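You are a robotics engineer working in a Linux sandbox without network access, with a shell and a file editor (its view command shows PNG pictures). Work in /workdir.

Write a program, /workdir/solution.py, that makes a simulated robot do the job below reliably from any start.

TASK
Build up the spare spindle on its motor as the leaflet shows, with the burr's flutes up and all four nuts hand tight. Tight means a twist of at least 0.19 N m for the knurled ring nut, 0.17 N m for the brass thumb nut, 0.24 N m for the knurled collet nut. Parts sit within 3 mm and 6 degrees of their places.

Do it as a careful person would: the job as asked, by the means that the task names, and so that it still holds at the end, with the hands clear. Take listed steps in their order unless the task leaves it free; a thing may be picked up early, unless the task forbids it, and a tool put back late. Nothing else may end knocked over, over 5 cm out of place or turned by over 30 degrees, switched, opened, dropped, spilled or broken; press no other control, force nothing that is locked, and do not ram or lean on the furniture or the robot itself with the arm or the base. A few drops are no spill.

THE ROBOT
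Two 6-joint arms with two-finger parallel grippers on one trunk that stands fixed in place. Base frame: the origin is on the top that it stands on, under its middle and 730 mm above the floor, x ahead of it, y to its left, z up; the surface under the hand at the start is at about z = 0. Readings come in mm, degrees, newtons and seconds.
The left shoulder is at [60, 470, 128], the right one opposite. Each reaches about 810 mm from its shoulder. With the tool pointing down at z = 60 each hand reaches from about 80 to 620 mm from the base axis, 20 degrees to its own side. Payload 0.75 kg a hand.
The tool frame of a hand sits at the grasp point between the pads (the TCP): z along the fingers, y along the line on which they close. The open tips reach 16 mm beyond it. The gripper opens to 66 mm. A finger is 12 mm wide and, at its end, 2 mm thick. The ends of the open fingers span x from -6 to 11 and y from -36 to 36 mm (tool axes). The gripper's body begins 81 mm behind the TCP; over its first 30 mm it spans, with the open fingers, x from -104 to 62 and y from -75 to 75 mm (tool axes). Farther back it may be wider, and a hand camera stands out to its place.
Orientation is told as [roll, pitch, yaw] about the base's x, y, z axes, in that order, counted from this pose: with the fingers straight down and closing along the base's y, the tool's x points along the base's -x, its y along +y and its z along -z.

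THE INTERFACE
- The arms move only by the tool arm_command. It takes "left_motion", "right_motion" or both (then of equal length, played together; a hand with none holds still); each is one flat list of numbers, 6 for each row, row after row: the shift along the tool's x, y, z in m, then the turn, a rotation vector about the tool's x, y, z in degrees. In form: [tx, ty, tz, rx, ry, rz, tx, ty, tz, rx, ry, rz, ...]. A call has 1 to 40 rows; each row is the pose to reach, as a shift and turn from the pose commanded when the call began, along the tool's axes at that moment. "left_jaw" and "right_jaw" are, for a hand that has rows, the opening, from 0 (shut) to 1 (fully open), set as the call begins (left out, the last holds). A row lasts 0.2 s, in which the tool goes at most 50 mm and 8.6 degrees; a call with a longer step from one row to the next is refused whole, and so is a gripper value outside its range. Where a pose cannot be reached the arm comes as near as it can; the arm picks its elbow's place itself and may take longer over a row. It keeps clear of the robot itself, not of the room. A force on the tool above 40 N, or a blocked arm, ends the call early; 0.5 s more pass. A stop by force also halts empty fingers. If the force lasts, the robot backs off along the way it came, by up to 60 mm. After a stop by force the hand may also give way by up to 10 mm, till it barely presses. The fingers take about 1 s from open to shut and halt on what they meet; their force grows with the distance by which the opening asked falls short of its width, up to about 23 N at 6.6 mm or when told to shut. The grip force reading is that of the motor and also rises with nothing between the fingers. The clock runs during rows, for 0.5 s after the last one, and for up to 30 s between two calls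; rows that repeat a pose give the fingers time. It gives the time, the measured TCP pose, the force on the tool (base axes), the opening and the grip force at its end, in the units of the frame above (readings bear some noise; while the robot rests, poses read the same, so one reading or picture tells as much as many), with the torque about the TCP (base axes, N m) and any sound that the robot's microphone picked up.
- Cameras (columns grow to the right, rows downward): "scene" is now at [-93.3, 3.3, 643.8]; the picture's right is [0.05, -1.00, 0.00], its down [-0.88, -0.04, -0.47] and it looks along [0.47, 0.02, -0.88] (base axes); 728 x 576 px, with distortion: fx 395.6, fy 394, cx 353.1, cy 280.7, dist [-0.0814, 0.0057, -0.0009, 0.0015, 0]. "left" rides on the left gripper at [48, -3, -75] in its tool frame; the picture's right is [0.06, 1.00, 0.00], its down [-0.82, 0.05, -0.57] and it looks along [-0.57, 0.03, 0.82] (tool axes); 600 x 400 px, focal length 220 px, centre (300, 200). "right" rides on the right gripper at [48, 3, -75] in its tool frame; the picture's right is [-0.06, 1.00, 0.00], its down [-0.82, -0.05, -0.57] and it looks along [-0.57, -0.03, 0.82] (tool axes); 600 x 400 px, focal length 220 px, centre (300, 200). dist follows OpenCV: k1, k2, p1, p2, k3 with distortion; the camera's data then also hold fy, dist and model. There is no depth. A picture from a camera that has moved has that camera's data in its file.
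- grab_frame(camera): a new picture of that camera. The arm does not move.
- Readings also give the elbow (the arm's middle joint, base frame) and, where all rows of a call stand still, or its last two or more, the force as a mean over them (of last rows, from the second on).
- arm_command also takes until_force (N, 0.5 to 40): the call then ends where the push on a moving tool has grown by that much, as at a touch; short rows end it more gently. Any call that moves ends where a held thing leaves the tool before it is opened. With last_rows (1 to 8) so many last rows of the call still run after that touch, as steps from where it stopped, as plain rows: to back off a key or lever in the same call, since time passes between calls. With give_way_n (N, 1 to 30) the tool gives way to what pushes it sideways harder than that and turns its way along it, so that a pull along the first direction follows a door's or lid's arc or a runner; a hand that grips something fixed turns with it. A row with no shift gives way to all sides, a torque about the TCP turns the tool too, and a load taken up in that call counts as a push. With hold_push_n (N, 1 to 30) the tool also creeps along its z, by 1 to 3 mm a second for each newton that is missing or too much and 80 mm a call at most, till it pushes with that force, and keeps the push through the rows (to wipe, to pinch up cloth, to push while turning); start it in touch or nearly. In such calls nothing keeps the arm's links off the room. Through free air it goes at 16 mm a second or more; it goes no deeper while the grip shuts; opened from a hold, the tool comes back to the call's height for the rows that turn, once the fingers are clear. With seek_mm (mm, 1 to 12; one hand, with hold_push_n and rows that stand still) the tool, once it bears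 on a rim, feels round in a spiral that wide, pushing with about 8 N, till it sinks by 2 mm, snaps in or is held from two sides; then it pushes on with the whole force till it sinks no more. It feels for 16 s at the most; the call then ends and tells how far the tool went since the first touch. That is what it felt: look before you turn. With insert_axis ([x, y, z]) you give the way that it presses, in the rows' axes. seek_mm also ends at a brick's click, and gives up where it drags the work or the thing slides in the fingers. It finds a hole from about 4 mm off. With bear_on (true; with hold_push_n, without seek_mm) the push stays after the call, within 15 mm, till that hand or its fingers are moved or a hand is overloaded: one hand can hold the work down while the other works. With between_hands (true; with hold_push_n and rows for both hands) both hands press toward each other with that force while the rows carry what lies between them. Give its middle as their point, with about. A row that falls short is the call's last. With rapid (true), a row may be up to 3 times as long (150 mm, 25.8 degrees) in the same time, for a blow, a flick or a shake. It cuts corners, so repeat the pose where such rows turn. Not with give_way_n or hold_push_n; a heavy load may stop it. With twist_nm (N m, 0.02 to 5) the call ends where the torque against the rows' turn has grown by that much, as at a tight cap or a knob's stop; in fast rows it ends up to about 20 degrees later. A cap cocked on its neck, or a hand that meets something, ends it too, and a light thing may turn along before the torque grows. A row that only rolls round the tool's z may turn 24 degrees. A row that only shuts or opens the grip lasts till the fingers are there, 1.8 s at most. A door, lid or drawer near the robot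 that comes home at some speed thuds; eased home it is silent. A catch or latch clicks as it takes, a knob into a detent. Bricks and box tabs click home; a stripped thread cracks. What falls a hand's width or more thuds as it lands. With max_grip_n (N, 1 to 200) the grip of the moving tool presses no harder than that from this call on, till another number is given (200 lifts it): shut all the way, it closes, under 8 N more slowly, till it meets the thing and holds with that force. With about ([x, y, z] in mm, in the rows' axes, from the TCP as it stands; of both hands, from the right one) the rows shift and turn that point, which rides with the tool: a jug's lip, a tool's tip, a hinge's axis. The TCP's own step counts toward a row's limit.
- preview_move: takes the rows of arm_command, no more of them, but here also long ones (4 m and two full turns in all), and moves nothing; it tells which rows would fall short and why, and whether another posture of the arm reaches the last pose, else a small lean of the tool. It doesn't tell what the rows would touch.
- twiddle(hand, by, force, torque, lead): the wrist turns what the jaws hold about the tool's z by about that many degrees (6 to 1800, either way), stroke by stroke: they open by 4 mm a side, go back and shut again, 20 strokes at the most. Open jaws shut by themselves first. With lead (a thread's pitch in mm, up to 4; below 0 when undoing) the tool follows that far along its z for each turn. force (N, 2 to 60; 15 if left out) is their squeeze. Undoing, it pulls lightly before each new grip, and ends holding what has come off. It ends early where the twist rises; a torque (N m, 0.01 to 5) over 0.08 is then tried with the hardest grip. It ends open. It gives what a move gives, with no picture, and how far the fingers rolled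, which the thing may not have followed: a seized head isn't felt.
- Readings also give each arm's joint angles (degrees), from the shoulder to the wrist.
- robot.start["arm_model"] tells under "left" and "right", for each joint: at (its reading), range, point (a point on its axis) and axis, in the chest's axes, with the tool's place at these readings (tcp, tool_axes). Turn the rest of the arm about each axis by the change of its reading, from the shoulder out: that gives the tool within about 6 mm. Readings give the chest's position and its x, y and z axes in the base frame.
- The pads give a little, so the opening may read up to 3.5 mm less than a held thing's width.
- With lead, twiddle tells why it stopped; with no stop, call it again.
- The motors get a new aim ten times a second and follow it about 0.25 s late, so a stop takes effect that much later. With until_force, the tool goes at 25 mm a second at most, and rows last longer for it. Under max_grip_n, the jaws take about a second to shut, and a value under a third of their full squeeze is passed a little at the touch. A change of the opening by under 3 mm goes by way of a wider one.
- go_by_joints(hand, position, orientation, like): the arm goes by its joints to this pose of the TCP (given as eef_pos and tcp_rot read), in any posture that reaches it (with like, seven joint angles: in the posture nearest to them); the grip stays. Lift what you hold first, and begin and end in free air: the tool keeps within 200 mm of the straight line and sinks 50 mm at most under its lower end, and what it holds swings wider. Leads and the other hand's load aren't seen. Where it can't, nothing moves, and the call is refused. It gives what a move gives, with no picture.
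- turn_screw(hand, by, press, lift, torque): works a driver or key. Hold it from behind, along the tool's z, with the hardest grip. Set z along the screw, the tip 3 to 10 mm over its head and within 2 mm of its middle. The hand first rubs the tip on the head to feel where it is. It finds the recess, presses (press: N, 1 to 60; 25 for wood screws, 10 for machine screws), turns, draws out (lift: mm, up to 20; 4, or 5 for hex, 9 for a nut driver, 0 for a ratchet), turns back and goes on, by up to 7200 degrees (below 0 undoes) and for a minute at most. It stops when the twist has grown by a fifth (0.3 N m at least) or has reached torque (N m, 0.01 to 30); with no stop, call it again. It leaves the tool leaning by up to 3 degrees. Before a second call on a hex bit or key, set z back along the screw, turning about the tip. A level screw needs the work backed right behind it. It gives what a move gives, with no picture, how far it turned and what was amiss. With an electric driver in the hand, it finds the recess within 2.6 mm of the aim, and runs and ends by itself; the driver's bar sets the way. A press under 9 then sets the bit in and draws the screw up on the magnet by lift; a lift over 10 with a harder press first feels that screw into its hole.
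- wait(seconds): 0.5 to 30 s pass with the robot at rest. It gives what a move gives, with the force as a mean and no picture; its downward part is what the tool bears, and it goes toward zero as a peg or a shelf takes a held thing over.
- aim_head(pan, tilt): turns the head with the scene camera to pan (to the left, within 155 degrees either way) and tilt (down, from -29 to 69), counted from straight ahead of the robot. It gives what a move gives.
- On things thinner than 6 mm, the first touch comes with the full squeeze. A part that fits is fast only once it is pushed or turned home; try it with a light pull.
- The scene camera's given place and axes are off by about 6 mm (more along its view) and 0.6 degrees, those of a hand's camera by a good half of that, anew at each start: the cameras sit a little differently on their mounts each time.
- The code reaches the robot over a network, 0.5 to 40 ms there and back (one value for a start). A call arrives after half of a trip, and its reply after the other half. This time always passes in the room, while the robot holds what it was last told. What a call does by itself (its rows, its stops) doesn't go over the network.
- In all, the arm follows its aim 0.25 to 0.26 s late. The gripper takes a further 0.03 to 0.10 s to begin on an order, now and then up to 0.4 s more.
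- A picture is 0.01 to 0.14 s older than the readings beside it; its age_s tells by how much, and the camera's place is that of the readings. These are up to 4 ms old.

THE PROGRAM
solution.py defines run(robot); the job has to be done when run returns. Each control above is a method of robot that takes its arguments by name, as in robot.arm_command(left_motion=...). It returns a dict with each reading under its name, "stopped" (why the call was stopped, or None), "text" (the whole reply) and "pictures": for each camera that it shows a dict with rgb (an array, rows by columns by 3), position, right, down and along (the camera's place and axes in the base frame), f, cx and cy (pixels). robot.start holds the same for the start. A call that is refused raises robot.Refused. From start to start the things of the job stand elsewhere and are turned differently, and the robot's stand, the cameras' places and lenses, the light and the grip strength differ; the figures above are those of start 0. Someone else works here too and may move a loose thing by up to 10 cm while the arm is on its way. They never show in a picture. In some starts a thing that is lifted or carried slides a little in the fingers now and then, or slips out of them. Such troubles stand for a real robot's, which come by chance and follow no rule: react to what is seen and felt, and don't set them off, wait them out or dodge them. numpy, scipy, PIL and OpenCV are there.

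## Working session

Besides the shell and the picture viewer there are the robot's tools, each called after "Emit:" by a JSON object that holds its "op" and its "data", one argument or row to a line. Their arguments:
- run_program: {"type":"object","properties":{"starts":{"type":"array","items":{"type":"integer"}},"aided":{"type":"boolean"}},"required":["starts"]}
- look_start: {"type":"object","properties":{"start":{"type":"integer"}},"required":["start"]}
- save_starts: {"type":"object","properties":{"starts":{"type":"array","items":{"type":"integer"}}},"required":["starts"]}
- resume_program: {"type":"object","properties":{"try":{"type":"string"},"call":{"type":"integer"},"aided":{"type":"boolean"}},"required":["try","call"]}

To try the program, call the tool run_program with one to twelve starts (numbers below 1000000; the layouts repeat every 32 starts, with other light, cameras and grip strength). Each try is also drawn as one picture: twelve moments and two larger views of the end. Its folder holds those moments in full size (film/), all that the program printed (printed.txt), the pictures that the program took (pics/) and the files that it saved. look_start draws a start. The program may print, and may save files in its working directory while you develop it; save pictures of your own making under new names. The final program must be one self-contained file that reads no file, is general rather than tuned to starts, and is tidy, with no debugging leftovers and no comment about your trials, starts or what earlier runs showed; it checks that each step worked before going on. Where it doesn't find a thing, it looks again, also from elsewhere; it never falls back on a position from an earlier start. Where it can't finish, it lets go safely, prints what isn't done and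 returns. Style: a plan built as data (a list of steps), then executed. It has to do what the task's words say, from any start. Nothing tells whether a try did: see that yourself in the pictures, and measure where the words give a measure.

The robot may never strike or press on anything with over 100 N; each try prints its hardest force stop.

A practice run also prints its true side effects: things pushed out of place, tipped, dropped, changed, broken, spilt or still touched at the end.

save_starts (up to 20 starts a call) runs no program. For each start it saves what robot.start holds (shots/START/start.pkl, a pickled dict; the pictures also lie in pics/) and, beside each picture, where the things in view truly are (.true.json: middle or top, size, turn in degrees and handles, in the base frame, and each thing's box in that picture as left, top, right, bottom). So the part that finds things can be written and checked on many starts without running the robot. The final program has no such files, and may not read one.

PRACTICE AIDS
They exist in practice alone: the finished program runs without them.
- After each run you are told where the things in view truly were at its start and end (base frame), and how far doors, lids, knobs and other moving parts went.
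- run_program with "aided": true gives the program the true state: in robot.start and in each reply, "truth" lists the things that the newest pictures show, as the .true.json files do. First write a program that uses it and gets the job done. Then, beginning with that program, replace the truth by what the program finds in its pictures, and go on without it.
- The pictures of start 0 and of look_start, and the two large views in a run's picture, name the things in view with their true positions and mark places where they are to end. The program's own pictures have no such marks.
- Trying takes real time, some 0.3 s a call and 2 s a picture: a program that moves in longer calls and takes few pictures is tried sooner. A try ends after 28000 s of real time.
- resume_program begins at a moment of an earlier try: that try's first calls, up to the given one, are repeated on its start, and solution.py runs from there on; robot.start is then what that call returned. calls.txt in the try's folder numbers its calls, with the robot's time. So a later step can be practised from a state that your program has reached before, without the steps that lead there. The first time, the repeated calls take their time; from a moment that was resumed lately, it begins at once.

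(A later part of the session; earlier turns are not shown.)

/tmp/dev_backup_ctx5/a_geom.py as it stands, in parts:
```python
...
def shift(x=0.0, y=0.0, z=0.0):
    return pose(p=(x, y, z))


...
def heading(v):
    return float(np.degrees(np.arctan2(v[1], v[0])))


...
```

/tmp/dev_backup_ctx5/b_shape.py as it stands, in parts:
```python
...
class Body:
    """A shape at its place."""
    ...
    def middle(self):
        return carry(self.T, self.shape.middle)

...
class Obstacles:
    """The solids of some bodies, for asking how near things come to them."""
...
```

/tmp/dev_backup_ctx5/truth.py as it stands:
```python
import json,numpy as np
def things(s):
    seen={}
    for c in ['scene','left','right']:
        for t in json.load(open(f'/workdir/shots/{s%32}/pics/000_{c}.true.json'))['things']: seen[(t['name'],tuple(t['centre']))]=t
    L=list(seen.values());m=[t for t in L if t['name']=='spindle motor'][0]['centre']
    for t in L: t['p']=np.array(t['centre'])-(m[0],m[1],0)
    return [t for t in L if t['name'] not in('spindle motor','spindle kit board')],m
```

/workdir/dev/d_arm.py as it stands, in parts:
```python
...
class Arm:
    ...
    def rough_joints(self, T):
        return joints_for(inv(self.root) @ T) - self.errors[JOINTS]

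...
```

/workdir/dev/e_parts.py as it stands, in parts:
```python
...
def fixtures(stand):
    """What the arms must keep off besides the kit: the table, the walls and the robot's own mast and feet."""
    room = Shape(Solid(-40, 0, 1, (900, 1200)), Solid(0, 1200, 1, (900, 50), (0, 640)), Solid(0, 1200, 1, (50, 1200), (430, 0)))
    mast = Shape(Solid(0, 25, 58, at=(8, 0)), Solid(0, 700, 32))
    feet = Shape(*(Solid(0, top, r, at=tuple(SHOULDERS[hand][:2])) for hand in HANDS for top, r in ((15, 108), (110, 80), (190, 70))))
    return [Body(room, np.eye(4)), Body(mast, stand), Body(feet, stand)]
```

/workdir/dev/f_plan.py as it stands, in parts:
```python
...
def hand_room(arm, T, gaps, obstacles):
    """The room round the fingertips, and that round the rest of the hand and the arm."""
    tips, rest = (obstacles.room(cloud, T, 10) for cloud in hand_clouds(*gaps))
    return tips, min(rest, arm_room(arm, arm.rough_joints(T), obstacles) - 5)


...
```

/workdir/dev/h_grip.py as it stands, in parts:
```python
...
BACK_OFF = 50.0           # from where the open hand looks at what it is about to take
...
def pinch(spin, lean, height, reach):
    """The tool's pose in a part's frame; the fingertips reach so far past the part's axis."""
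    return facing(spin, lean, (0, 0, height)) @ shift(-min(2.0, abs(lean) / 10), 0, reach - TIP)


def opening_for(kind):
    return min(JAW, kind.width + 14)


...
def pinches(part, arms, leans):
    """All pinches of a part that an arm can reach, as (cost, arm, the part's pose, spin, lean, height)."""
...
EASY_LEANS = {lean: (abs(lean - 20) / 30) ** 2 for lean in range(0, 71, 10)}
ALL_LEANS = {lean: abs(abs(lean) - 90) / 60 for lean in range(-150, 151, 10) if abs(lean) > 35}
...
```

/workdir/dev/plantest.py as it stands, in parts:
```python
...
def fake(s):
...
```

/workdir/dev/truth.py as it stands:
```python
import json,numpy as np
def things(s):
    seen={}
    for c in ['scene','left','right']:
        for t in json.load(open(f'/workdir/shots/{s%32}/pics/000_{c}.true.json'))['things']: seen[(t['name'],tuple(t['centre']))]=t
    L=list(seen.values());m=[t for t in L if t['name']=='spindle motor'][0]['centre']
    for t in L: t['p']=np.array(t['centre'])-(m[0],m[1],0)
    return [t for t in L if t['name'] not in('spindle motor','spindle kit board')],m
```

```bash
cd /workdir/dev; cat h_grip.py i_bench.py
```

```text
from g_find import *

# ---------------------------------------------------------------- choosing a grip

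BACK_OFF = 50.0           # from where the open hand looks at what it is about to take
LIFT = 26.0
FLIP = pose(ry(180))


def pinch(spin, lean, height, reach):
    """The tool's pose in a part's frame; the fingertips reach so far past the part's axis."""
    return facing(spin, lean, (0, 0, height)) @ shift(-min(2.0, abs(lean) / 10), 0, reach - TIP)


def opening_for(kind):
    return min(JAW, kind.width + 14)


def strain(arm, T):
    """How awkward a tool pose is for an arm; infinite out of its reach."""
    q = arm.rough_joints(T)
    room = joint_room(q)
    if room < 3:
        return np.inf
    return (max(0, 42 - q[2]) / 7 + max(0, q[2] - 140) / 8 + max(0, 35 - q[4]) / 8 + max(0, 12 - room) / 8
            + abs(q[3]) / 45 + abs(q[5]) / 200 + max(0, abs(q[5]) - 100) / 20)


@dataclass
class Place:
    """Where a part is to go, straight down from above. Heights are those of its foot."""
    at: tuple
    seat: float               # where it comes to rest
    ledges: tuple = ()        # where it may catch on its way, from the top down
    guide: float = 0.0        # the height on the part that has to be led best
    turns: range = range(0, 360, 10)      # by which it may be turned about its axis
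    stance: np.ndarray = field(default_factory=lambda: np.eye(3))
    cost: float = 0.0

    @property
    def T(self):
        return pose(self.stance, (*self.at, self.seat))

    @property
    def top(self):
        return max(self.ledges, default=self.seat)


@dataclass
class Grip:
    """A way to take a part and to bring it to a place."""
    arm: Arm
    take: np.ndarray          # the tool's pose as it takes the part
    hold: np.ndarray          # the part's pose in the tool's frame
    place: Place
    put: np.ndarray           # the part's pose there
    cost: float


def ways_to_put(arm, kind, hold, place):
    """Poses of a held part that suit a place, the easiest for the arm first, each with its cost."""
    found = []
    for spin in place.turns:
        T = shift(z=0.5) @ place.T @ pose(rz(spin))
        tool = T @ inv(hold)
        if tool[2, 2] < 0 and (abs(tool[2, 1]) < 0.09 or not kind.round or T[2, 2] > 0.7):
            found.append((max(strain(arm, tool), 0.8 * strain(arm, shift(z=place.top - place.seat + 16) @ tool)), T))
    return sorted((entry for entry in found if entry[0] < np.inf), key=lambda entry: entry[0])


def best_put(arm, kind, hold, places, obstacles):
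    """For a part that is held so, the best (cost, place, pose there); None if there is no room at any."""
    best, gaps = None, (kind.width, opening_for(kind))
    ways = [(cost + place.cost, place, T) for place in places for cost, T in ways_to_put(arm, kind, hold, place)]
    for cost, place, T in sorted(ways, key=lambda entry: entry[0])[:60]:
        if best and cost > best[0]:
            break
        tips, rest = hand_room(arm, T @ inv(hold), gaps, obstacles)
        if tips > 0.8 and rest > 3:
            cost += max(0, 2.5 - tips) + max(0, 10 - rest) / 2
            if best is None or cost < best[0]:
                best = cost, place, T
    return best


def pinches(part, arms, leans):
    """All pinches of a part that an arm can reach, as (cost, arm, the part's pose, spin, lean, height)."""
    kind, found = part.kind, []
    for T in [part.T] + [part.T @ shift(z=kind.shape.high[2]) @ FLIP] * kind.either_way:
        up = T[2, :3]
        first = heading(up) if norm(up[:2]) > 0.05 else 0 if not kind.round else -heading(T[:3, 0])
        for spin, lean in itertools.product(first + np.arange(0, 360, 15), leans):
            R = T[:3, :3] @ facing(spin, lean)[:3, :3]
            if R[2, 2] > -0.35 or abs(R[2, 1]) > 0.45:
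                continue
            for arm, (rank, height) in itertools.product(arms, enumerate(kind.heights)):
                tool = T @ pinch(spin, lean, height, 4)
                if (cost := strain(arm, tool)) < np.inf:
                    cost = (max(cost, strain(arm, tool @ shift(z=-BACK_OFF)) - 1, strain(arm, shift(z=LIFT) @ tool) - 1)
                            + leans[lean] + 0.4 * rank
                            + 8 * abs(R[2, 1]) + 3.4 * (1 + R[2, 2]))
                    found.append((cost, arm, T, spin, lean, height))
    return sorted((entry for entry in found if entry[0] < np.inf), key=lambda entry: entry[0])


def choose_grip(part, places, arms, bodies, leans, shunned=(), reaches=(6, 4.5, 3, 1.5, 0, -1.5, -3)):
    """The best way to bring a part to one of the places in one go, or None. Tool poses that failed are shunned."""
    kind, best, puts = part.kind, None, {}
    gaps, obstacles, itself = (kind.width, opening_for(kind)), Obstacles(bodies), Obstacles([part])
    least = min(place.cost for place in places)
    for cost, arm, T, spin, lean, height in pinches(part, arms, leans):
        if best and cost + least + 0.5 > best.cost:
            break
        for reach in reaches:
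            hold = inv(pinch(spin, lean, height, reach))
            take = T @ inv(hold)
            key = arm.hand, lean, height, reach, round(spin) * (not kind.round)
            if puts.get(key, True) is None:
                continue
            if min(itself.room(cloud, take, 3) for cloud in hand_clouds(kind.width + 6)) < 2.0:
                continue
            tips, rest = hand_room(arm, take, gaps, obstacles)
            if rest < 1.5 and reach == reaches[0] and hand_room(arm, take @ shift(z=-9), gaps, obstacles)[1] < 3:
                break
            if tips < 1.0 or rest < 3 or min(hand_room(arm, take @ shift(z=-BACK_OFF), (JAW,), obstacles)) < 5:
                continue
            if min(min(hand_room(arm, take @ shift(z=-back), gaps[1:], obstacles)) for back in (12, 28)) < 1.0:
                continue
            if key not in puts:
                puts[key] = best_put(arm, kind, inv(pinch(spin * (not kind.round), lean, height, reach)), places, obstacles)
            if puts[key]:
                total = cost + puts[key][0] + (reaches[0] - reach) / 4 + max(0, 1.8 - tips) + max(0, 10 - rest) / 2
                total += 4 * sum(norm(between(take, other)) < 28 for other in shunned)
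                if best is None or total < best.cost:
                    best = Grip(arm, take, hold, puts[key][1], puts[key][2] @ pose(rz(-spin * kind.round)), total)
                if tips > 1.8:
                    break
    return best


def free_spots(kind, arms, bodies, count=5):
    """Level spots with room for a part and a hand, those that suit both arms first."""
    obstacles, found = Obstacles(bodies), []
    for xy in FIELD[30:-30:8, 50:-50:8].reshape(-1, 2):
        z = ground(xy[None])[0]
        ring_ = np.array([np.r_[xy, z + 7] + level(a) * r for a in range(0, 360, 20) for r in (0, kind.shape.radius + 10, kind.shape.radius + 26)])
        if z <= MAT and downhill(xy, kind.shape.radius + 8) is None and obstacles.distance(ring_).min() > 6:
            strains = [min(strain(arm, facing(heading(xy - arm.root[:2, 3]), lean, (*xy, z + 25))) + lean / 25
                           for lean in (0, 25)) for arm in arms]
            crowding = max(0, 110 - obstacles.distance(np.r_[xy, z + 115][None])[0]) / 12
            found.append((np.minimum(strains, 7).sum() + crowding + (z < MAT), xy))
    chosen = []
    for _, xy in sorted(found, key=lambda entry: entry[0]):
        if len(chosen) < count and all(norm(xy - other) > 70 for other in chosen):
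            chosen.append(xy)
    return chosen


def standing(kind, xy, cost=0.0):
    return Place(tuple(xy), ground(xy[None])[0], cost=cost)


def lying(kind, xy, arm):
    """A place for a part on its side, with its top towards an arm, which can then stand it up."""
    azimuth = heading(arm.root[:2, 3] - xy)
    T = rested(kind.shape, tipped(azimuth, kind.lying) @ rz(azimuth), xy)
    return Place(tuple(T[:2, 3]), T[2, 3], turns=range(0, 360, 10 if kind.round else 180), stance=T[:3, :3],
                 cost=strain(arm, facing(azimuth + 180, 40, T[:3, 3] + 15 * UP)))


EASY_LEANS = {lean: (abs(lean - 20) / 30) ** 2 for lean in range(0, 71, 10)}
ALL_LEANS = {lean: abs(abs(lean) - 90) / 60 for lean in range(-150, 151, 10) if abs(lean) > 35}
DETOUR = 5.0              # the cost of putting a part down on the way


def plan_grip(part, place, leans, arms, bodies, shunned=()):
    """The next grip that gets a part to its place: straight there, or to where it can be taken better."""
    kind = part.kind
    best = choose_grip(part, [place], arms, bodies, leans, shunned)
    if best and best.cost < 10:
        return best
    spots_, stops = free_spots(kind, arms, bodies), []
    for xy in spots_:
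        if onward := choose_grip(Part(kind, standing(kind, xy).T), [place], arms, bodies, leans):
            stops.append(standing(kind, xy, onward.cost + DETOUR))
    options = [best, choose_grip(part, stops, arms, bodies, EASY_LEANS, shunned) if stops else None]
    if part.T[2, 2] < 0.9 and min((grip.cost for grip in options if grip), default=np.inf) > 13:
        sides = [side for xy in spots_ for arm in arms if (side := lying(kind, xy, arm)).cost < 3]
        for side in sides:
            side.cost += DETOUR + (7 if len(leans) > 1 else 16)
        options.append(choose_grip(part, sides, arms, bodies, ALL_LEANS, shunned) if sides else None)
    return min(filter(None, options), key=lambda grip: grip.cost, default=None)
from h_grip import *

# ---------------------------------------------------------------- the bench

RESTS = {"left": np.array([-12.0, -35.0, 112.0, 0.0, 100.0, 0.0]), "right": np.array([12.0, -35.0, 112.0, 0.0, 100.0, 0.0])}
GAZES = ((3, 55), (3, 65), (20, 50), (-15, 50))

# Views that cover the bench: (point looked at, azimuth, lean, distance).
SURVEY = {
    "left": (((0, 130, MAT), -65, -5, 330), ((-130, 200, 0), -100, -10, 260), ((40, 350, 0), -25, -10, 270),
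             ((180, 220, 0), -35, 0, 250), ((150, 20, MAT), -75, 10, 250)),
    "right": (((0, -130, MAT), 65, -5, 330), ((-130, -190, 0), 100, -10, 250), ((10, -340, 0), 30, -10, 250),
              ((120, -230, MAT), 60, -10, 240), ((130, -60, MAT), 75, 10, 250))}


class Bench:
    """The robot, and what it knows of the things before it. Poses are told in the motor's frame."""

    def __init__(self, robot):
        self.robot = robot
        self.rig, self.leaflet, self.parts = Body(RIG, np.eye(4)), [], []
        self.views, self.unclear = [], []         # pictures since a part was last moved, and what they leave open
        motor = next((T for gaze in GAZES if (T := find_motor(head_view(robot, gaze))) is not None), None)
        if motor is None:
            raise Trouble("the motor is not in sight")
        stand = inv(pose(rz(heading(motor[:3, 0])), (*motor[:2, 3], 0)))
        self.fixtures = fixtures(stand)
        self.arms = {hand: Arm(robot, hand, stand) for hand in HANDS}

    def now(self): return max(arm.reply['time'] for arm in self.arms.values()), self.robot.n  # dev
    def bodies(self, *but):
        return [self.rig] + self.fixtures + self.leaflet + [part for part in self.parts if part not in but]

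    def covers(self):
        """What may hide a loose part, other than loose parts."""
        return [self.rig] + self.fixtures[1:] + self.leaflet

    def loose(self, kind=None):
        return [part for part in self.parts if not part.fitted and kind in (None, part.kind)]

    def forget(self, part):
        self.parts.remove(part)
        self.views, self.unclear = [], [part]

    # -- moving

    def go(self, arm, goal):
        """Takes an arm to a posture, with the other one out of its way."""
        if goal is not RESTS[arm.hand]:
            self.rest(arm)
        if arm.was_stopped:
            arm.reset_aim()
        path = route(arm, goal, self.bodies(), 22 if len(arm.sights) > 1 else 50)
        arm.sag *= 0.4
        stopped = arm.follow(path + path[-1:] * 2, None if arm.load else JAW)
        if stopped:
            raise Trouble(f"the {arm.hand} arm was stopped on its way: {stopped}")

    def rest(self, *but):
        for arm in self.arms.values():
            if arm not in but and np.abs(arm.q - RESTS[arm.hand]).max() > 8:
                self.go(arm, RESTS[arm.hand])

    # -- looking

    def look(self, arm):
        """A picture from a hand, placed by the motor and the board in it."""
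        view = arm.snap()
        held = [Body(arm.load.shape, arm.tool @ arm.load.T)] if arm.load else []
        arm.sight(view, self.rig, held + self.parts)
        view.discount([self.rig] + self.leaflet[:1])
        return view

    def look_over(self, gaze):
        """Adds a picture from the head."""
        self.rest()
        view = head_view(self.robot, gaze)
        if (motor := find_motor(view)) is not None:
            view.camera = inv(motor) @ view.camera
            if not self.leaflet and (foot := find_leaflet(view)) is not None:
                self.leaflet = [Body(SHEET, foot @ SHEET_LEAN), Body(SHEET_FOOT, foot)]
            view.discount([self.rig] + self.leaflet[:1])
            self.views.append(view)
            keep(view, 'head')  # dev

    def look_at(self, arm, target, azimuth, lean, distance, margin=24.0, but=()):
        """Adds a picture from a hand; none if the hand cannot get there."""
        goal = viewpoint(arm, np.array(target, float), self.bodies(*but), azimuth, lean, distance, margin if arm.sights else 70)
        if goal is None:
            return []
        self.go(arm, goal)
        self.views.append(self.look(arm))
        keep(self.views[-1], 'survey' if distance > 235 else 'near', at=target)  # dev
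        return self.views[-1:]

    def nearer_arm(self, point):
        return min(self.arms.values(), key=lambda arm: norm(point - arm.root[:3, 3]))

    def survey(self, hands=HANDS, swerve=0):
        for hand in hands:
            for target, azimuth, lean, distance in SURVEY[hand]:
                self.look_at(self.arms[hand], target, azimuth + swerve, lean, distance, 30)

    def note_parts(self):
        found, self.unclear = search(self.views, self.covers(), self.parts)
        self.parts += found
        log('  found', [(p.kind.name[-8:], p.middle.round().tolist(), round(p.tilt), round(p.share, 2)) for p in found], 'unclear', [(p.kind.name[-8:], p.middle.round().tolist(), round(p.score)) for p in self.unclear])  # dev

    def take_stock(self):
        """Finds the leaflet and the parts."""
        for gaze in GAZES:
            if not self.leaflet:
                self.look_over(gaze)
        self.survey()
        self.note_parts()
        for kind in KINDS:
            with contextlib.suppress(Lost):
                self.seek(kind, kind.count, 1)

    def seek(self, kind, count, rounds=3):
        """Looks further and further afield until so many loose parts of a kind are known."""
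        def enough():
            return len(self.loose(kind)) >= count

        for last in [part for part in self.unclear if part.kind is kind and not self.views and not enough()]:
            arm = self.nearer_arm(last.middle)
            self.look_at(arm, last.middle, heading(last.middle - arm.root[:3, 3]), -10, 300)
            self.note_parts()
        for gaze, swerve in zip(GAZES, (0, 30, -30)[:rounds]):
            if not enough() and (swerve or len(self.views) < 8):
                self.views = []
                self.look_over(gaze)
                self.survey(swerve=swerve)
                self.parts = [part for part in self.parts if part.fitted]
                self.note_parts()
            tried = []
            for guess in [part for part in self.unclear if part.kind is kind]:
                if not enough() and len(tried) < 5 and all(norm(guess.middle - other.middle) > 20 for other in tried):
                    tried.append(guess)
                    if not any(guess.meets(part) for part in self.parts):
                        self.inspect(guess)
        if not enough():
            raise Lost(f"the {kind.name} is nowhere to be seen")

    def inspect(self, part):
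        """Looks closely at a part, from two sides unless it plainly stands upright; None if it isn't there."""
        arm, views, found = self.nearer_arm(part.middle), [], part
        azimuth, covers = heading(part.middle - arm.root[:3, 3]), self.covers() + [p for p in self.parts if p is not part]
        kinds = next(kinds for _, _, kinds in CLUES if part.kind in kinds)
        kinds = [kind for kind in kinds if kind is part.kind or sum(p.kind is kind for p in self.parts) < kind.count]
        for swerve, lean in ((0, 25), (80, 0), (-80, 0)):
            views += self.look_at(arm, found.middle, azimuth + swerve, lean, 115 + 1.5 * part.shape.radius, but=[part])
            if views:
                found = max((locate(kind, views, part.middle[:2], 8, covers) for kind in kinds), key=lambda p: p.score)
                log('  inspect', found.kind.name, found.middle, round(angle(found.T[:3, 2], UP)), found.flat, round(found.share, 2), round(found.score), true(self, found.kind, found.middle))  # dev
                keep(views[-1], 'inspect', bodies=[(found.kind.name, found.T)])  # dev
                if found.share > SURE and (found.flat and found.tilt < 3 or len(views) > 1) or found.share < 0.3:
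                    break
        if found.share < 0.45:
            if part in self.parts:
                self.forget(part)
            return None
        self.parts = [other for other in self.parts if other is not part] + [found]
        return found

    def fetchable(self, kind, xy):
        """A loose part of this kind, just seen from close by; of two, the one that lies to the side of xy."""
        self.seek(kind, 1)
        part = max(self.loose(kind), key=lambda part: part.middle[1] * np.sign(xy[1] + 0.5) + 1000 * (part.middle[2] > FLANGE))
        if part.middle[2] > FLANGE:
            return part
        found = self.inspect(part)
        if found is None or found.kind is not kind:
            raise Lost(f"the {kind.name} is not where it was")
        return found
```

```bash
cd /workdir/dev; cat j_work.py k_main.py; cat devtools.py plantest.py
```

```text
from i_bench import *

# ---------------------------------------------------------------- handling parts

STROKE = 130.0            # the wrist rolls so far to either side when it turns a nut
PADS = shift(0, 0, TIP - 4)


@dataclass
class Thread:
    pitch: float
    tight: float              # the height of the nut's foot when it is home
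    twist: float              # the least that counts as tight, in N m
    at_once: bool = False     # the nut is held from above and turned before it is let go


@dataclass
class Step:
    kind: Kind
    place: Place
    thread: Thread = None

    @property
    def leans(self):
        return {0: 0.0} if self.thread and self.thread.at_once else EASY_LEANS


class Fitter(Bench):
    """Takes the parts and fits them."""

    def carry_out(self, step):
        """Does one step, over again where something goes amiss, until the part is seen in its place."""
        shunned, last = [], None
        log('==', step.kind.name, self.now())  # dev
        for _ in range(12):
            grip = None
            try:
                part = self.fetchable(step.kind, step.place.at)
                grip = plan_grip(part, step.place, step.leans, self.arms.values(), self.bodies(part), shunned)
                if grip is None:
                    part, grip = self.make_room(part, shunned)
                log('  grip', part.kind.name, grip.arm.hand, round(grip.cost, 1), 'lean', round(angle(grip.hold[:3, 2], -UP)), grip.hold[:3, 3], 'to', grip.place.at, grip.arm.joints(grip.take).round(), grip.arm.joints(grip.put @ inv(grip.hold)).round())  # dev
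                self.take(part, grip)
                T = self.lower(grip.arm, grip.place, grip.put)
                if grip.place is not step.place:
                    self.let_go(grip.arm, T)
                elif self.finish(grip.arm, step, T):
                    return
            except Trouble as trouble:
                log('  TROUBLE', trouble, self.now())  # dev
                shunned += [grip.take] if grip and not isinstance(trouble, Lost) else []
                last = trouble
                self.recover()
        raise Trouble(f"the {step.kind.name} could not be fitted ({last})")

    def make_room(self, part, shunned):
        """The nearest loose neighbour of a part that cannot be taken, and a grip that brings it to a free spot."""
        for other in sorted(self.loose(), key=lambda other: norm(other.middle - part.middle)):
            if other is not part and norm(other.middle - part.middle) < 130 and (other := self.inspect(other)):
                places = self.parking(other.kind, self.bodies(other))
                if grip := choose_grip(other, places, self.arms.values(), self.bodies(other), ALL_LEANS | EASY_LEANS, shunned):
                    return other, grip
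        raise Trouble(f"there is no way to take the {part.kind.name}")

    def parking(self, kind, bodies):
        spots_ = free_spots(kind, self.arms.values(), bodies, 8)
        sides = [lying(kind, xy, arm) for xy in spots_ for arm in self.arms.values() if kind is not SHIELD]
        return [standing(kind, xy, 6 * (kind is BURR) - 3) for xy in spots_] + sides

    def recover(self):
        """Brings the hands back to a known state: empty, open and in free air."""
        for arm in self.arms.values():
            with contextlib.suppress(Trouble):
                if arm.load and arm.gap < arm.load.kind.width - 6:
                    arm.load = None
                if arm.load:
                    self.put_aside(arm)
                elif arm.gap < JAW - 3 or arm.was_stopped:
                    self.withdraw(arm)

    def put_aside(self, arm):
        kind = arm.load.kind
        self.lift(arm)
        way = best_put(arm, kind, arm.load.T, self.parking(kind, self.bodies()), Obstacles(self.bodies()))
        self.let_go(arm, self.lower(arm, *way[1:]) if way else arm.tool @ arm.load.T)

    def stand_clear(self):
        with contextlib.suppress(Trouble, self.robot.Refused):
            self.recover()
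            self.rest()

    # -- taking

    def take(self, part, grip):
        arm, kind = grip.arm, part.kind
        self.go(arm, arm.joints(grip.take @ shift(z=-BACK_OFF)))
        view = self.look(arm)
        seen = refined(Part(kind, part.T, part.flat), [view], self.bodies(part)[:1], 1.2, 2.0)
        log('  close', round(view.share, 2), between(part.T, seen.T), round(seen.share, 2), true(self, kind, part.middle))  # dev
        keep(view, 'close', bodies=[(kind.name, seen.T)])  # dev
        if seen.share < 0.38:
            self.forget(part)
            raise Lost(f"the {kind.name} is not where it was")
        take = shift(*seen.middle) @ pose(self.turned(part, seen)) @ shift(*-part.middle) @ grip.take
        part.T = seen.T
        stopped = arm.glide(take @ shift(z=-9), jaw=opening_for(kind))
        if stopped or arm.glide(take, 4):
            raise Trouble(f"the hand met something on its way to the {kind.name}")
        arm.settle(take, 0.9, 2)
        log('  at', between(take, arm.tool), arm.force)  # dev
        hold = inv(arm.tool) @ take @ grip.hold
        hold[1, 3] = grip.hold[1, 3]
        arm.set_jaw(0, 2)
        log('  shut', arm.gap)  # dev
        if abs(arm.gap + 1.3 - kind.width) > 3:
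            arm.set_jaw(opening_for(kind), 2)
            raise Trouble(f"the {kind.name} is not between the fingers")
        self.forget(part)
        arm.load = Part(kind, hold)
        self.lift(arm)

    @staticmethod
    def turned(part, seen):
        """The rotation from one estimate of a part to another, but for a spin that makes no difference."""
        return swing(part.T[:3, 2], seen.T[:3, 2]) if part.kind.round else seen.T[:3, :3] @ part.T[:3, :3].T

    def lift(self, arm):
        """Draws the held part straight up, off the bench or off the motor."""
        foot = (arm.tool @ arm.load.T)[:3, 3]
        top = max([SHAFT_TOP] + [carry(part.T, part.shape.high)[2] for part in self.parts if part.fitted])
        rise = top + 8 - foot[2] if norm(foot[:2]) < 8 else 0 if foot[2] > SHAFT_TOP else LIFT
        while rise > 0 and joint_room(arm.rough_joints(shift(z=rise) @ arm.tool)) < 0:
            rise -= 3
        if rise > 0:
            arm.glide(shift(z=rise) @ arm.tool, 7)

    # -- putting

    def measure_held(self, arm, ledges=()):
        """Fits what the hand holds in a new picture; it may have pivoted or slid between the pads.

        If it stands on one of the ledges, that tells its distance better than the picture does.
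        """
        view, load, covers = self.look(arm), arm.load, [self.rig] + [part for part in self.parts if part.fitted]
        tool, into = view.camera @ inv(arm.mount), inv(load.T) @ PADS
        body = Body(load.shape, tool @ load.T)
        spread = spread_about(spread_of(0.5, 0.3, 0.7, 0.8, 2, 1), into)
        found = fit(body, [view], spread, covers, (3, 3, 2, 1.5, 1.5), spacing=2)
        slides = np.array([(x, 0, z) for x in np.arange(-4, 4.1, 1.0) for z in np.arange(-8, 8.1, 1.0)])
        options = []
        for pivot in range(-32, 33, 4):
            held = Part(load.kind, tool @ PADS @ pose(ry(pivot)) @ inv(into))
            steps = slides @ (inv(tool) @ held.T)[:3, :3]
            scores = evidence(held, [view], covers, np.c_[steps, 0 * steps])
            scores = scores - np.abs(scores.max()) * (0.02 * norm(slides, axis=1) + 0.005 * abs(pivot))
            options.append((scores.max(), held.T @ shift(*steps[scores.argmax()])))
        start = max(options, key=lambda option: option[0])[1]
        slid = np.abs(between(PADS, inv(tool) @ start @ into))
        wide = spread_about(spread_of(0.5 + slid[0] / 2, 0.3, 0.7 + slid[2], 0.8, 2 + slid[4], 1.0), into)
        second = fit(body, [view], wide, covers, (3, 3, 2, 1.5, 1.5), start, 2)
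        log('   narrow', between(PADS, inv(tool) @ found.T @ into), round(found.share, 2), 'wide', between(PADS, inv(tool) @ second.T @ into), round(second.share, 2), round(view.share, 2))  # dev
        if second.share > found.share + (0.0 if load.kind.width > 20 else 0.1):
            found, spread = second, wide
        T = found.T
        for ledge in ledges:
            if abs(T[2, 3] - ledge) < 2.5:
                doubt = np.linalg.inv(0.3 * found.sharpness + np.linalg.inv(4 * spread))
                rate = np.r_[T[2, :3], 0, 0, 0]
                T = nudged(T, doubt @ rate * (ledge - 0.3 - T[2, 3]) / (rate @ doubt @ rate + 0.6 ** 2))
        log('   held foot', T[:3, 3], 'mid', carry(T, load.shape.middle), round(angle(T[:3, 2], UP), 1), true(self, load.kind, T[:3, 3]))  # dev
        keep(view, 'hand', bodies=[(load.kind.name, T)])  # dev
        if found.share < 0.25 and abs(arm.gap + 1.3 - load.kind.width) > 3:
            arm.load = None
            raise Lost(f"the {load.kind.name} is not in the fingers")
        load.T = inv(tool) @ T
        return T

    def lower(self, arm, place, put):
        """Leads the held part down to its seat, or as far as it goes; tells where it is."""
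        kind, planned = arm.load.kind, arm.load.T

        def tool_for(z):
            return shift(z=z - put[2, 3]) @ put @ inv(arm.load.T)

        def height():
            return (arm.tool @ arm.load.T)[2, 3]

        self.go(arm, arm.joints(tool_for(place.top + 18)))
        self.measure_held(arm)
        if norm(between(planned, arm.load.T)) > 5:
            way = best_put(arm, kind, arm.load.T, [place], Obstacles(self.bodies()))
            if way is None and place.ledges:
                raise Trouble(f"the {kind.name} has slid in the fingers")
            if way and norm(between(put, way[2])) > 12:
                put = way[2]
            self.go(arm, arm.joints(tool_for(place.top + 18)))
            self.measure_held(arm)
        arm.glide(tool_for(place.top + 11), 5)
        xy, stalls, pecks = carry(put, (0, 0, place.guide))[:2], 0, 0
        while (z := height()) > place.seat - (1.5 if place.ledges else 0.5):
            guide = carry(arm.load.T, (0, 0, place.guide))
            ledge = max([ledge for ledge in place.ledges if ledge < z + 4] + [place.seat])
            if z > ledge + 14 and not stalls:
                arm.glide(tool_for(ledge + 9), 5, free=False, until_force=7)
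            else:
                depth = min(2.5, max(1.2, z - place.seat + 1)) + 1.5 * stalls
                arm.glide(shift(z=-depth) @ arm.steered(guide, xy), free=z > place.top + 3)
            log('   down', round(z - height(), 1), carry(arm.tool, guide)[:2] - xy, round(height(), 1), arm.force, round(angle((arm.tool @ arm.load.T)[:3, 2], UP), 1))  # dev
            stalls = stalls + 1 if z - height() < 0.5 else 0
            if stalls > 1:
                if not place.ledges:
                    break
                T = self.measure_held(arm, place.ledges)
                if T[2, 3] < place.seat + 1.5:
                    break
                if pecks > 3:
                    if T[2, 3] > place.top - 3:
                        raise Trouble(f"the {kind.name} does not go into its place")
                    break
                stalls, pecks = 0, pecks + 1
                arm.glide(tool_for(T[2, 3] + 4), 3, free=False)
                arm.steer(carry(arm.load.T, (0, 0, place.guide)), xy)
                log('   peck', carry(arm.tool, guide)[:2] - xy, round(height(), 1))  # dev
        return arm.tool @ arm.load.T

    def let_go(self, arm, T):
        part, arm.load = Part(arm.load.kind, T), None
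        self.parts.append(part)
        arm.set_jaw(opening_for(part.kind), 2)
        self.withdraw(arm)
        return part

    def withdraw(self, arm):
        if arm.was_stopped:
            arm.reset_aim()
        arm.glide(way_out(arm, arm.tool, 2 * round(arm.gap / 2), self.bodies()), 7, free=False)
        arm.set_jaw(JAW, 2)

    # -- finishing

    def finish(self, arm, step, T):
        """Lets a part go at its place and tightens it if it is a nut; tells whether it then sits right."""
        thread = step.thread
        if thread and thread.at_once and T[2, 3] < step.place.seat + 2.5:
            part, arm.load = Part(step.kind, T), None
            self.parts.append(part)
            self.screw(arm, step, part)
        else:
            part = self.let_go(arm, T)
            if thread and self.sits(arm, part, step.place, step.place.seat):
                arm = self.reach_for_nut(part)
                self.screw(arm, step, part)
        part.fitted = self.sits(arm, part, step.place, thread.tight if thread else step.place.seat)
        return part.fitted

    def sits(self, arm, part, place, height):
        """Looks whether a part sits upright at this height; else notes where it is."""
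        view, covers = self.look(arm), [self.rig] + [other for other in self.parts if other.fitted]
        home = shift(*place.at, height) @ pose(rz(180 * round(heading(part.T[:3, 0]) / 180)))
        options = []
        for z, size in [(height, 0.5)] + [(z, 1.2) for z in np.arange(height + 4, max(place.top, part.T[2, 3]) + 5, 6)]:
            body = Body(part.shape, shift(z=z - height) @ home)
            found = fit(body, [view], size ** 2 * spread_of(1.5, 1.5, 2.5, 4, 4, 3), covers, (4, 3, 2, 1.5, 1.5), spacing=2)
            options.append((found.share + 0.08 * (z == height), found.T))
        share, part.T = max(options, key=lambda option: option[0])
        log('  sits', round(options[0][0], 2), round(share, 2), part.T[:3, 3], 'mid', part.middle, round(part.tilt, 1), true(self, part.kind, part.middle), self.now())  # dev
        keep(view, 'after', bodies=[(part.kind.name, part.T)])  # dev
        if share < 0.38:
            self.forget(part)
            raise Lost(f"the {part.kind.name} is not on the motor")
        part.flat = False
        if abs(part.T[2, 3] - height) > 2.5 or part.tilt > 6:
            return False
        part.T = home
        return True

    def reach_for_nut(self, nut):
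        """Brings the open hand that reaches best round a nut, pointing straight down."""
        at = carry(nut.T, (0, 0, nut.kind.heights[0] + TIP - 5))
        poses = {arm: facing(heading(at - arm.root[:3, 3]), 0, at) for arm in self.arms.values()}
        arm = min(poses, key=lambda arm: strain(arm, poses[arm]))
        self.go(arm, arm.joints(way_out(arm, poses[arm], nut.kind.width + 12, self.bodies())))
        self.look(arm)
        arm.set_jaw(nut.kind.width + 12)
        if arm.glide(poses[arm], 6):
            raise Trouble(f"the hand met something on its way to the {nut.kind.name}")
        arm.settle(poses[arm], 1.0, 2)
        return arm

    def screw(self, arm, step, nut):
        """Turns a nut down, stroke by stroke, till it is tight. The hand stands round it, pointing straight down."""
        thread, xy, opening = step.thread, np.array(step.place.at, float), nut.kind.width + 7
        z, turned = arm.tool[2, 3], 0.0
        full = 360 * (step.place.seat - thread.tight) / thread.pitch
        while turned < full + 900:
            if turned or arm.gap > opening or angle(arm.tool[:3, 2], -UP) > 3:
                arm.set_jaw(opening)
                arm.roll(-STROKE - arm.q[5])
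                if arm.was_stopped:
                    arm.reset_aim()
                upright = pose(swing(arm.tool[:3, 2], -UP) @ arm.tool[:3, :3], (*xy, z - thread.pitch * min(turned, full) / 360))
                if norm(between(upright, arm.tool)[2:5]) > 1.5:
                    arm.glide(upright)
                arm.steer(PADS[:3, 3], xy, 0.5, 3)
                arm.set_jaw(0)
                if abs(arm.gap + 1.3 - nut.kind.width) > 3:
                    raise Trouble(f"the {nut.kind.name} is not between the fingers")
            began = arm.q[5]
            stopped = arm.roll(STROKE - began, twist_nm=0.1)
            tight = stopped and self.tighten(arm, 1.4 * thread.twist + 0.1)
            turned += max(arm.q[5] - began, 20)
            log('  roll', round(arm.q[5] - began), round(turned), carry(arm.tool, PADS[:3, 3]) - (*xy, 0), arm.gap, arm.force, arm.twist, bool(stopped), tight)  # dev
            if tight:
                break
        arm.set_jaw(opening)
        arm.roll(-arm.q[5])
        nut.T = shift(*xy, thread.tight)
        self.withdraw(arm)
        if not tight:
            raise Trouble(f"the {nut.kind.name} does not get tight")

    @staticmethod
    def tighten(arm, twist):
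        """Turns on in small steps till the nut bears this twist; tells whether it did."""
        felt = [0.0, 0.0]
        while arm.q[5] < HIGHEST[5] - 5:
            arm.roll(4)
            felt.append(arm.twist)
            log('    more', round(arm.q[5], 1), arm.twist, arm.gap)  # dev
            if min(felt[-1], felt[-2] + 0.09) > twist:
                return True
            if len(felt) > 7 and np.mean(felt[-3:]) < 0.08:
                break
        return False
from j_work import *

# ---------------------------------------------------------------- the job

ON_SHAFT = (SHAFT_TOP, SHAFT_STEP)
EITHER_END = range(0, 360, 180)

PLAN = [
    Step(DOWEL, Place(DOWEL_HOLES[0], 82, (FLANGE,))),
    Step(DOWEL, Place(DOWEL_HOLES[1], 82, (FLANGE,))),
    Step(SHIELD, Place((0, 0), FLANGE, (SHAFT_TOP, STUD_TOP, SHAFT_STEP, 112), turns=EITHER_END)),
    Step(BEARING, Place((0, 0), 116, ON_SHAFT)),
    Step(SPACER, Place((0, 0), 128, ON_SHAFT)),
    Step(BEARING, Place((0, 0), 144, ON_SHAFT)),
    Step(RING_NUT, Place((0, 0), 161, ON_SHAFT), Thread(pitch=1.5, tight=156, twist=0.19)),
    Step(HOUSING, Place((0, 0), 104, (SHAFT_TOP, 156, 148, 128, 116), guide=30, turns=EITHER_END)),
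    Step(THUMB_NUT, Place(STUDS[0], 186, (STUD_TOP,)), Thread(pitch=1.0, tight=180, twist=0.17, at_once=True)),
    Step(THUMB_NUT, Place(STUDS[1], 186, (STUD_TOP,)), Thread(pitch=1.0, tight=180, twist=0.17, at_once=True)),
    Step(DUST_RING, Place((0, 0), 180, (SHAFT_TOP,))),
    Step(COLLET, Place((0, 0), 201.8, (SHAFT_TOP,))),
    Step(BURR, Place((0, 0), 200.8, (228.5,))),
    Step(COLLET_NUT, Place((0, 0), 212, (263, 243, SHAFT_TOP), guide=20), Thread(pitch=1.5, tight=207, twist=0.24)),
]


def run(robot):
    fitter, to_do = None, list(PLAN)
    try:
        fitter = Fitter(robot)
        fitter.take_stock()
        while to_do:
            fitter.carry_out(to_do[0])
            del to_do[0]
    except (Trouble, robot.Refused) as trouble:
        print(f"Stopped: {trouble}.")
    if fitter:
        fitter.stand_clear()
    if to_do:
        print("Not done: " + ", ".join(step.kind.name for step in to_do) + ".")
    else:
        print("The spindle is built up.")
import sys,pickle,time,json
from k_main import *
import a_geom,j_work,i_bench
np.set_printoptions(suppress=True,linewidth=200,precision=2)
LOG=open('log.txt','a');T0=time.time()
def log(*a): print(f'[{time.time()-T0:5.0f}]',*a,file=LOG,flush=True)
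N=[0]
def keep(view,tag,**k):
    N[0]+=1;d=dict(rgb=cv2.imencode('.png',view.rgb)[1],open=cv2.imencode('.png',view.open)[1],f=view.f,centre=view.centre,camera=view.camera,q=getattr(view,'q',None),tag=tag,**k)
    with open('views.pkl','ab') as f: pickle.dump(d,f)
def load(run):
    out=[]
    with open(f'/workdir/runs/{run}/views.pkl','rb') as f:
        while True:
            try:d=pickle.load(f)
            except EOFError:break
            v=View(dict(rgb=cv2.imdecode(d['rgb'],1),f=d['f'],cx=d['centre'][0]+.5,cy=d['centre'][1]+.5),d['camera']);v.open=cv2.imdecode(d['open'],0);v.d=d;v.tag=d['tag'];v.q=d['q'];out.append(v)
    return out
def draw(view,bodies,at=None,half=60,k=3,rot=True,spacing=2.):
    im=cv2.resize(view.rgb,None,fx=k,fy=k,interpolation=cv2.INTER_CUBIC)
    for b in bodies:
        for u in view.project(carry(b.T,view.trace(b,(),spacing)[0])): cv2.circle(im,tuple(np.clip((u+.5)*k-.5,-9,9999).round().astype(int).tolist()),0 if k<4 else 1,(255,0,0) if k<4 else (0,255,255),-1)
    if at is not None:
        u=np.clip(view.project(np.array(at,float)),half,view.size-half).astype(int);im=im[(u[1]-half)*k:(u[1]+half)*k,(u[0]-half)*k:(u[0]+half)*k]
    return np.ascontiguousarray(im[::-1,::-1] if rot else im)
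sys.path.insert(0,'/workdir');from mont import mont
class Rec:
    """Logs every call of the robot to calls.jsonl and keeps the newest truth."""
    def __init__(s,robot):
        s.robot=robot;s.start=robot.start;s.Refused=robot.Refused;s.f=open('calls.jsonl','a');s.truth={};s.n=0;s.take(robot.start)
    def take(s,r):
        T=r.get('truth') or []
        for t in T:
            for k in [k for k,u in s.truth.items() if u['name']==t['name'] and (norm(np.subtract(u['centre'],t['centre']))<4 or not any(w in t['name'] for w in('dowel','bearing','thumb')))]: del s.truth[k]
        for t in T: s.truth[t['name'],tuple(t['centre'])]=t
        if T: s.last=T
    def __getattr__(s,name):
        def call(**k):
            r=getattr(s.robot,name)(**k);s.n+=1;s.take(r)
            extra=[l for l in r.get('text','').split('\n') if not l.startswith(('left_','right_','left joints','right joints','time:','chest','head pan'))]
            d={a:b for a,b in r.items() if a not in('text','pictures','truth')};d.update(call=name,n=s.n,args={a:(b if not a.endswith('motion') else np.round(b,5).tolist()) for a,b in k.items()},extra=extra)
            s.f.write(json.dumps(d,default=lambda x:np.asarray(x).tolist())+'\n');s.f.flush()
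            if name not in('grab_frame','aim_head') and (r.get('stopped') or extra): 'as much as was asked' in str(r.get('stopped')) and name=='arm_command' or log('  #',s.n,name,(' | '.join(extra) or r['stopped'])[:400])
            return r
        return call

import builtins
builtins.log=log;builtins.keep=keep
class P(pickle.Pickler):
    def persistent_id(s,o):
        if isinstance(o,Kind):return('k',o.name)
        if isinstance(o,Rec):return('r',0)
        if isinstance(o,View):return('v',0)
        if o is RIG:return('g',0)
        if isinstance(o,Shape):
            for k in KINDS:
                if o is k.shape:return('s',k.name)
def save(o,name):
    with open(name,'wb') as f:P(f).dump(o)
def restore(name,robot):
    K={k.name:k for k in KINDS}
    class U(pickle.Unpickler):
        def persistent_load(s,i):return {'k':lambda:K[i[1]],'s':lambda:K[i[1]].shape,'r':lambda:robot,'g':lambda:RIG,'v':lambda:None}[i[0]]()
    return U(open(name,'rb')).load()
def true(b,kind,near):
    L=[t for t in b.robot.last if t['name']==kind.name]
    if not L:return 'unseen'
    t=min(L,key=lambda t:norm(t['centre']-b.m-near));return f"TRUE {np.array(t['centre'])-b.m} tilt {t['tilt']} yaw {t['yaw']}"
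builtins.true=true
def seed(b):
    b.m=np.array([t for t in b.robot.truth.values() if t['name']=='spindle motor'][0]['centre'])*(1,1,0)
    pickle.dump((b.robot.truth,b.m,b.stand),open('truth.pkl','wb'))
    for t in b.robot.truth.values():
        for k in KINDS:
            if k.name==t['name']:
                p=np.array(t['centre'])-b.m;vs=sorted([v for v in b.views if v.shows(p[None]+(0,0,10),[b.rig])[0]],key=lambda v:norm(v.eye-p))[:3]
                part=locate(k,vs,p[:2],3,[b.rig]) if vs else Part(k,rested(k.shape,np.eye(3),p[:2]))
                if t['tilt']<3 and part.tilt>170: part.T=part.T@shift(z=k.shape.high[2])@FLIP
                b.parts.append(part)

def begin(robot,run,call):
    robot=Rec(robot);robot.n=call;b=restore(f'/workdir/runs/{run}/state{call}.pkl',robot);robot.last=getattr(b,'last',[]);return robot,b
def mark(b):
    b.last=b.robot.last;save(b,f'state{b.robot.n}.pkl');log('== state',b.robot.n,'t',b.arms['left'].reply['time'],b.arms['right'].reply['time'])
import os,sys;sys.path.insert(0,'/workdir/dev');os.chdir('/tmp')
from devtools import *
from truth import things
def fake(s):
    L,m=things(s);stand=shift(-m[0],-m[1]);arms=[]
    for h in HANDS:
        a=Arm.__new__(Arm);a.hand=h;a.root=stand@pose(p=SHOULDERS[h]);a.errors=np.zeros(len(DOUBT));a.drift=np.eye(4);a.gap=66;a.lens=LENSES[h];a.load=None;arms.append(a)
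    f=f'/workdir/dev/layouts/{s}.pkl';K={k.name:k for k in KINDS}
    if not os.path.exists(f):
        st=pickle.load(open(f'/workdir/shots/{s}/start.pkl','rb'));p=st['pictures']['scene'];v=View(p,camera_of(p));v.camera=inv(find_motor(v))@v.camera
        foot=find_leaflet(v);P=[]
        for t in L:
            k=K.get(t['name']);xy=t['p'][:2]
            if not k:continue
            if t['tilt']<3 or t['tilt']>177:R=rz(t['yaw']+90)@ry(t['tilt'])
            elif t['tilt']<80:R=tipped(downhill(xy,k.shape.radius+5) or 0,t['tilt'])@rz(t['yaw']+90)
            else:R=locate(k,[v],xy,3,[]).T[:3,:3];R=tipped(heading(R[:,2]),k.lying)@rz(heading(R[:,2]))
            T=rested(k.shape,R,xy) if k is not BURR else shift(*BURR_HOLE,MAT)
            if 3<t['tilt']<80:T[2,3]+=t['p'][2]-carry(T,k.shape.middle)[2]
            P.append((k.name,T))
        os.makedirs('/workdir/dev/layouts',exist_ok=True);pickle.dump((foot,P),open(f,'wb'))
    foot,P=pickle.load(open(f,'rb'))
    return stand,arms,[Part(K[n],T) for n,T in P],[Body(SHEET,foot@SHEET_LEAN),Body(SHEET_FOOT,foot)]
if __name__=='__main__':
  for s in map(int,sys.argv[1:]):
    stand,arms,P,LF=fake(s);t0=time.time();out=[]
    for st in PLAN:
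        k=st.kind;C=[p for p in P if p.kind is k and not p.fitted]
        if not C:print('  missing',k.name);P.append(Part(k,st.place.T));P[-1].fitted=True;continue
        p=max(C,key=lambda p:p.middle[1]*np.sign(st.place.at[1]+.5));line=f'  {k.name:20}{p.middle[:2].round()} {round(p.tilt)}';n=0;worst=0
        for n in range(5):
            B=[Body(RIG,np.eye(4))]+fixtures(stand)+LF+[o for o in P if o is not p]
            g=plan_grip(p,st.place,st.leans,arms,B)
            if not g:line+=' NONE';worst=99;break
            z=g.hold[:3,2];worst=max(worst,g.cost)
            line+=f" | {g.arm.hand[0]} c{g.cost:.1f} lean {np.degrees(np.arctan2(-z[0],-z[2])):.0f} world {angle(g.take[:3,2],-UP):.0f}"+('' if g.place is st.place else f" to {np.round(g.place.at)} {angle(g.put[:3,2],UP):.0f}")
            p.T=g.put
            if g.place is st.place:break
        if n or worst>7.5:print(s,line,flush=True)
        p.T=st.place.T if not st.thread else shift(*st.place.at,st.thread.tight);p.fitted=True
    print('layout',s,stand[0,3],round(time.time()-t0),flush=True)
```

```bash
cd /workdir/dev; cat > why.py <<'EOF'
import sys
from plantest import *
import collections
def setup(s,name,near=None):
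    stand,arms,P,LF=fake(s)
    for st in PLAN:
        k=st.kind;C=[p for p in P if p.kind is k and not p.fitted]
        p=max(C,key=lambda p:p.middle[1]*np.sign(st.place.at[1]+.5))
        if name in k.name and (near is None or norm(p.middle[:2]-near)<15):
            return st,p,arms,[Body(RIG,np.eye(4))]+fixtures(stand)+LF+[o for o in P if o is not p]
        p.T=st.place.T if not st.thread else shift(*st.place.at,st.thread.tight);p.fitted=True
def who(b): return b.kind.name if hasattr(b,'kind') else {id(RIG):'rig',id(SHEET):'sheet',id(SHEET_FOOT):'sfoot'}.get(id(b.shape),'fix')
if __name__=='__main__':
    s=int(sys.argv[1]);st,p,arms,B=setup(s,sys.argv[2],np.array(eval(sys.argv[3])) if len(sys.argv)>3 else None)
    print(p.middle,p.tilt,[b.T[:3,3].round() for b in B[4:6]],arms[0].root[:3,3])
    L=pinches(p,arms,EASY_LEANS|ALL_LEANS);print(len(L),'pinches')
    k=p.kind;gaps=(k.width,opening_for(k));O=[Obstacles([b]) for b in B]
    for cost,arm,T,spin,lean,h in L[:int(os.environ.get('N',25))]:
        take=T@pinch(spin,lean,h,3)
        r=np.array([hand_room(arm,take,gaps,o) for o in O]);r2=np.array([min(hand_room(arm,take@shift(z=-BACK_OFF),(JAW,),o)) for o in O])
        print(round(cost,1),arm.hand,'az',round(heading(-take[:3,0])),'lean',lean,arm.rough_joints(take).round(),'tips',r[:,0].min().round(1),who(B[r[:,0].argmin()]),'rest',r[:,1].min().round(1),who(B[r[:,1].argmin()]),'back',r2.min().round(1),who(B[r2.argmin()]))
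EOF
export OPENBLAS_NUM_THREADS=1; for a in "2 dowel (176,-20)" "3 bearing (263,15)" "8 thumb (157,23)"; do N=12 python why.py $a; done
```

```text
[176. -20.  15.] 0.0 [array([ 188., -272.,    6.]), array([ 188., -272.,    0.])] [-230.  440.  128.]
280 pinches
0.3 left az -45 lean 20 [-49.  44.  60.   2.  55.  -5.] tips 10.0 rig rest -7.4 fix back -1.9 fix
0.3 right az 45 lean 20 [50. 48. 53. -2. 59.  6.] tips 10.0 rig rest -8.5 fix back -5.6 fix
0.4 right az 60 lean 20 [ 48.  49.  52.   5.  59. -13.] tips 10.0 rig rest -8.5 fix back -5.8 fix
0.4 left az -60 lean 20 [-47.  45.  60.  -5.  56.  15.] tips 10.0 rig rest -7.6 fix back -2.4 fix
0.5 left az -45 lean 10 [-49.  54.  40.   1.  76.  -4.] tips 10.0 rig rest -6.5 fix back -8.3 fix
0.5 left az -30 lean 20 [-51.  45.  59.   8.  58. -24.] tips 10.0 rig rest -7.9 fix back -3.2 fix
0.5 right az 30 lean 20 [52. 49. 51. -8. 62. 25.] tips 10.0 rig rest -8.4 fix back -6.7 fix
0.6 right az 75 lean 20 [ 47.  50.  49.  10.  63. -32.] tips 10.0 rig rest -8.3 fix back -7.3 fix
0.6 left az -75 lean 20 [-45.  46.  57. -11.  60.  34.] tips 10.0 rig rest -8.2 fix back -4.5 fix
0.7 left az -60 lean 10 [-48.  54.  39.  -2.  76.  12.] tips 10.0 rig rest -6.3 fix back -8.2 fix
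0.7 left az -45 lean 30 [-49.  38.  75.   4.  37.  -7.] tips 10.0 rig rest -2.5 fix back 6.7 fix
0.7 right az 45 lean 30 [51. 41. 69. -4. 40.  8.] tips 10.0 rig rest -5.4 fix back 3.4 fix
[263.  15.   6.] 0.0 [array([ 199., -258.,    6.]), array([ 199., -258.,    0.])] [-230.  440.  128.]
146 pinches
0.6 left az -45 lean 20 [-40.  56.  41.  -2.  63.   5.] tips 1.8 fix rest -5.0 fix back -8.5 fix
0.7 left az -45 lean 30 [-40.  47.  61.  -4.  42.   7.] tips 1.1 fix rest -8.4 fix back -3.1 fix
0.9 left az -30 lean 30 [-43.  48.  60.   9.  43. -18.] tips 1.1 fix rest -8.5 fix back -3.6 fix
0.9 left az -30 lean 20 [-42.  57.  40.   5.  64. -13.] tips 1.8 fix rest -4.6 fix back -8.5 fix
1.1 left az -60 lean 30 [-37.  49.  58. -16.  46.  31.] tips 1.1 fix rest -8.5 fix back -4.9 fix
1.2 left az -15 lean 30 [-45.  50.  55.  19.  50. -40.] tips 1.1 fix rest -8.3 fix back -6.2 fix
1.3 left az -75 lean 30 [-35.  53.  50. -23.  55.  50.] tips 1.1 fix rest -7.3 fix back -7.8 fix
1.5 left az 0 lean 30 [-48.  55.  45.  25.  60. -57.] tips 1.1 fix rest -5.6 fix back -8.5 fix
1.5 left az -60 lean 20 [-38.  58.  38.  -8.  66.  24.] tips 1.8 fix rest -3.4 fix back -8.3 fix
1.5 left az -39 lean -150 [-41.  48.  61.   2.  41.  -3.] tips -0.9 fix rest -8.5 fix back -3.2 fix
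1.8 left az -54 lean -150 [-38.  48.  60. -11.  44.  22.] tips -0.9 fix rest -8.5 fix back -4.1 fix
1.9 left az -24 lean -150 [-44.  49.  59.  14.  45. -27.] tips -0.9 fix rest -8.5 fix back -4.6 fix
[157.   23.    7.5] 0.0 [array([ 196., -297.,    6.]), array([ 196., -297.,    0.])] [-230.  440.  128.]
174 pinches
0.2 left az -45 lean 10 [-47.  42.  65.   0.  63.  -2.] tips -5.5 rig rest -6.2 fix back -1.7 fix
0.2 left az -45 lean 20 [-47.  36.  78.   1.  46.  -3.] tips -4.6 rig rest 0.0 fix back 7.7 fix
0.3 left az -60 lean 10 [-46.  43.  65.  -3.  63.  15.] tips -5.9 rig rest -6.4 fix back -2.0 fix
0.3 left az -30 lean 10 [-48.  43.  64.   3.  64. -20.] tips -3.6 rig rest -6.5 fix back -2.2 fix
0.4 left az -75 lean 10 [-45.  43.  63.  -5.  65.  32.] tips -5.9 rig rest -6.9 fix back -3.1 fix
0.5 left az -60 lean 20 [-45.  36.  78.  -7.  47.  19.] tips -5.5 rig rest -0.4 fix back 7.2 fix
0.5 left az -45 lean 0 [-47.  52.  47.   0.  81.  -2.] tips -5.3 rig rest -7.9 fix back -8.3 fix
0.5 left az -15 lean 10 [-49.  44.  62.   6.  66. -36.] tips -0.8 rig rest -7.1 fix back -3.5 fix
0.5 left az -60 lean 0 [-47.  52.  47.   0.  81.  13.] tips -5.3 rig rest -7.9 fix back -8.3 fix
0.5 left az -30 lean 20 [-50.  37.  77.   9.  47. -24.] tips -3.2 rig rest -0.8 fix back 6.8 fix
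0.5 left az -30 lean 0 [-47.  52.  47.   0.  81. -17.] tips -4.1 rig rest -7.9 fix back -8.3 fix
0.6 left az -90 lean 10 [-45.  45.  61.  -8.  68.  48.] tips -5.9 rig rest -7.6 fix back -4.8 fix
```

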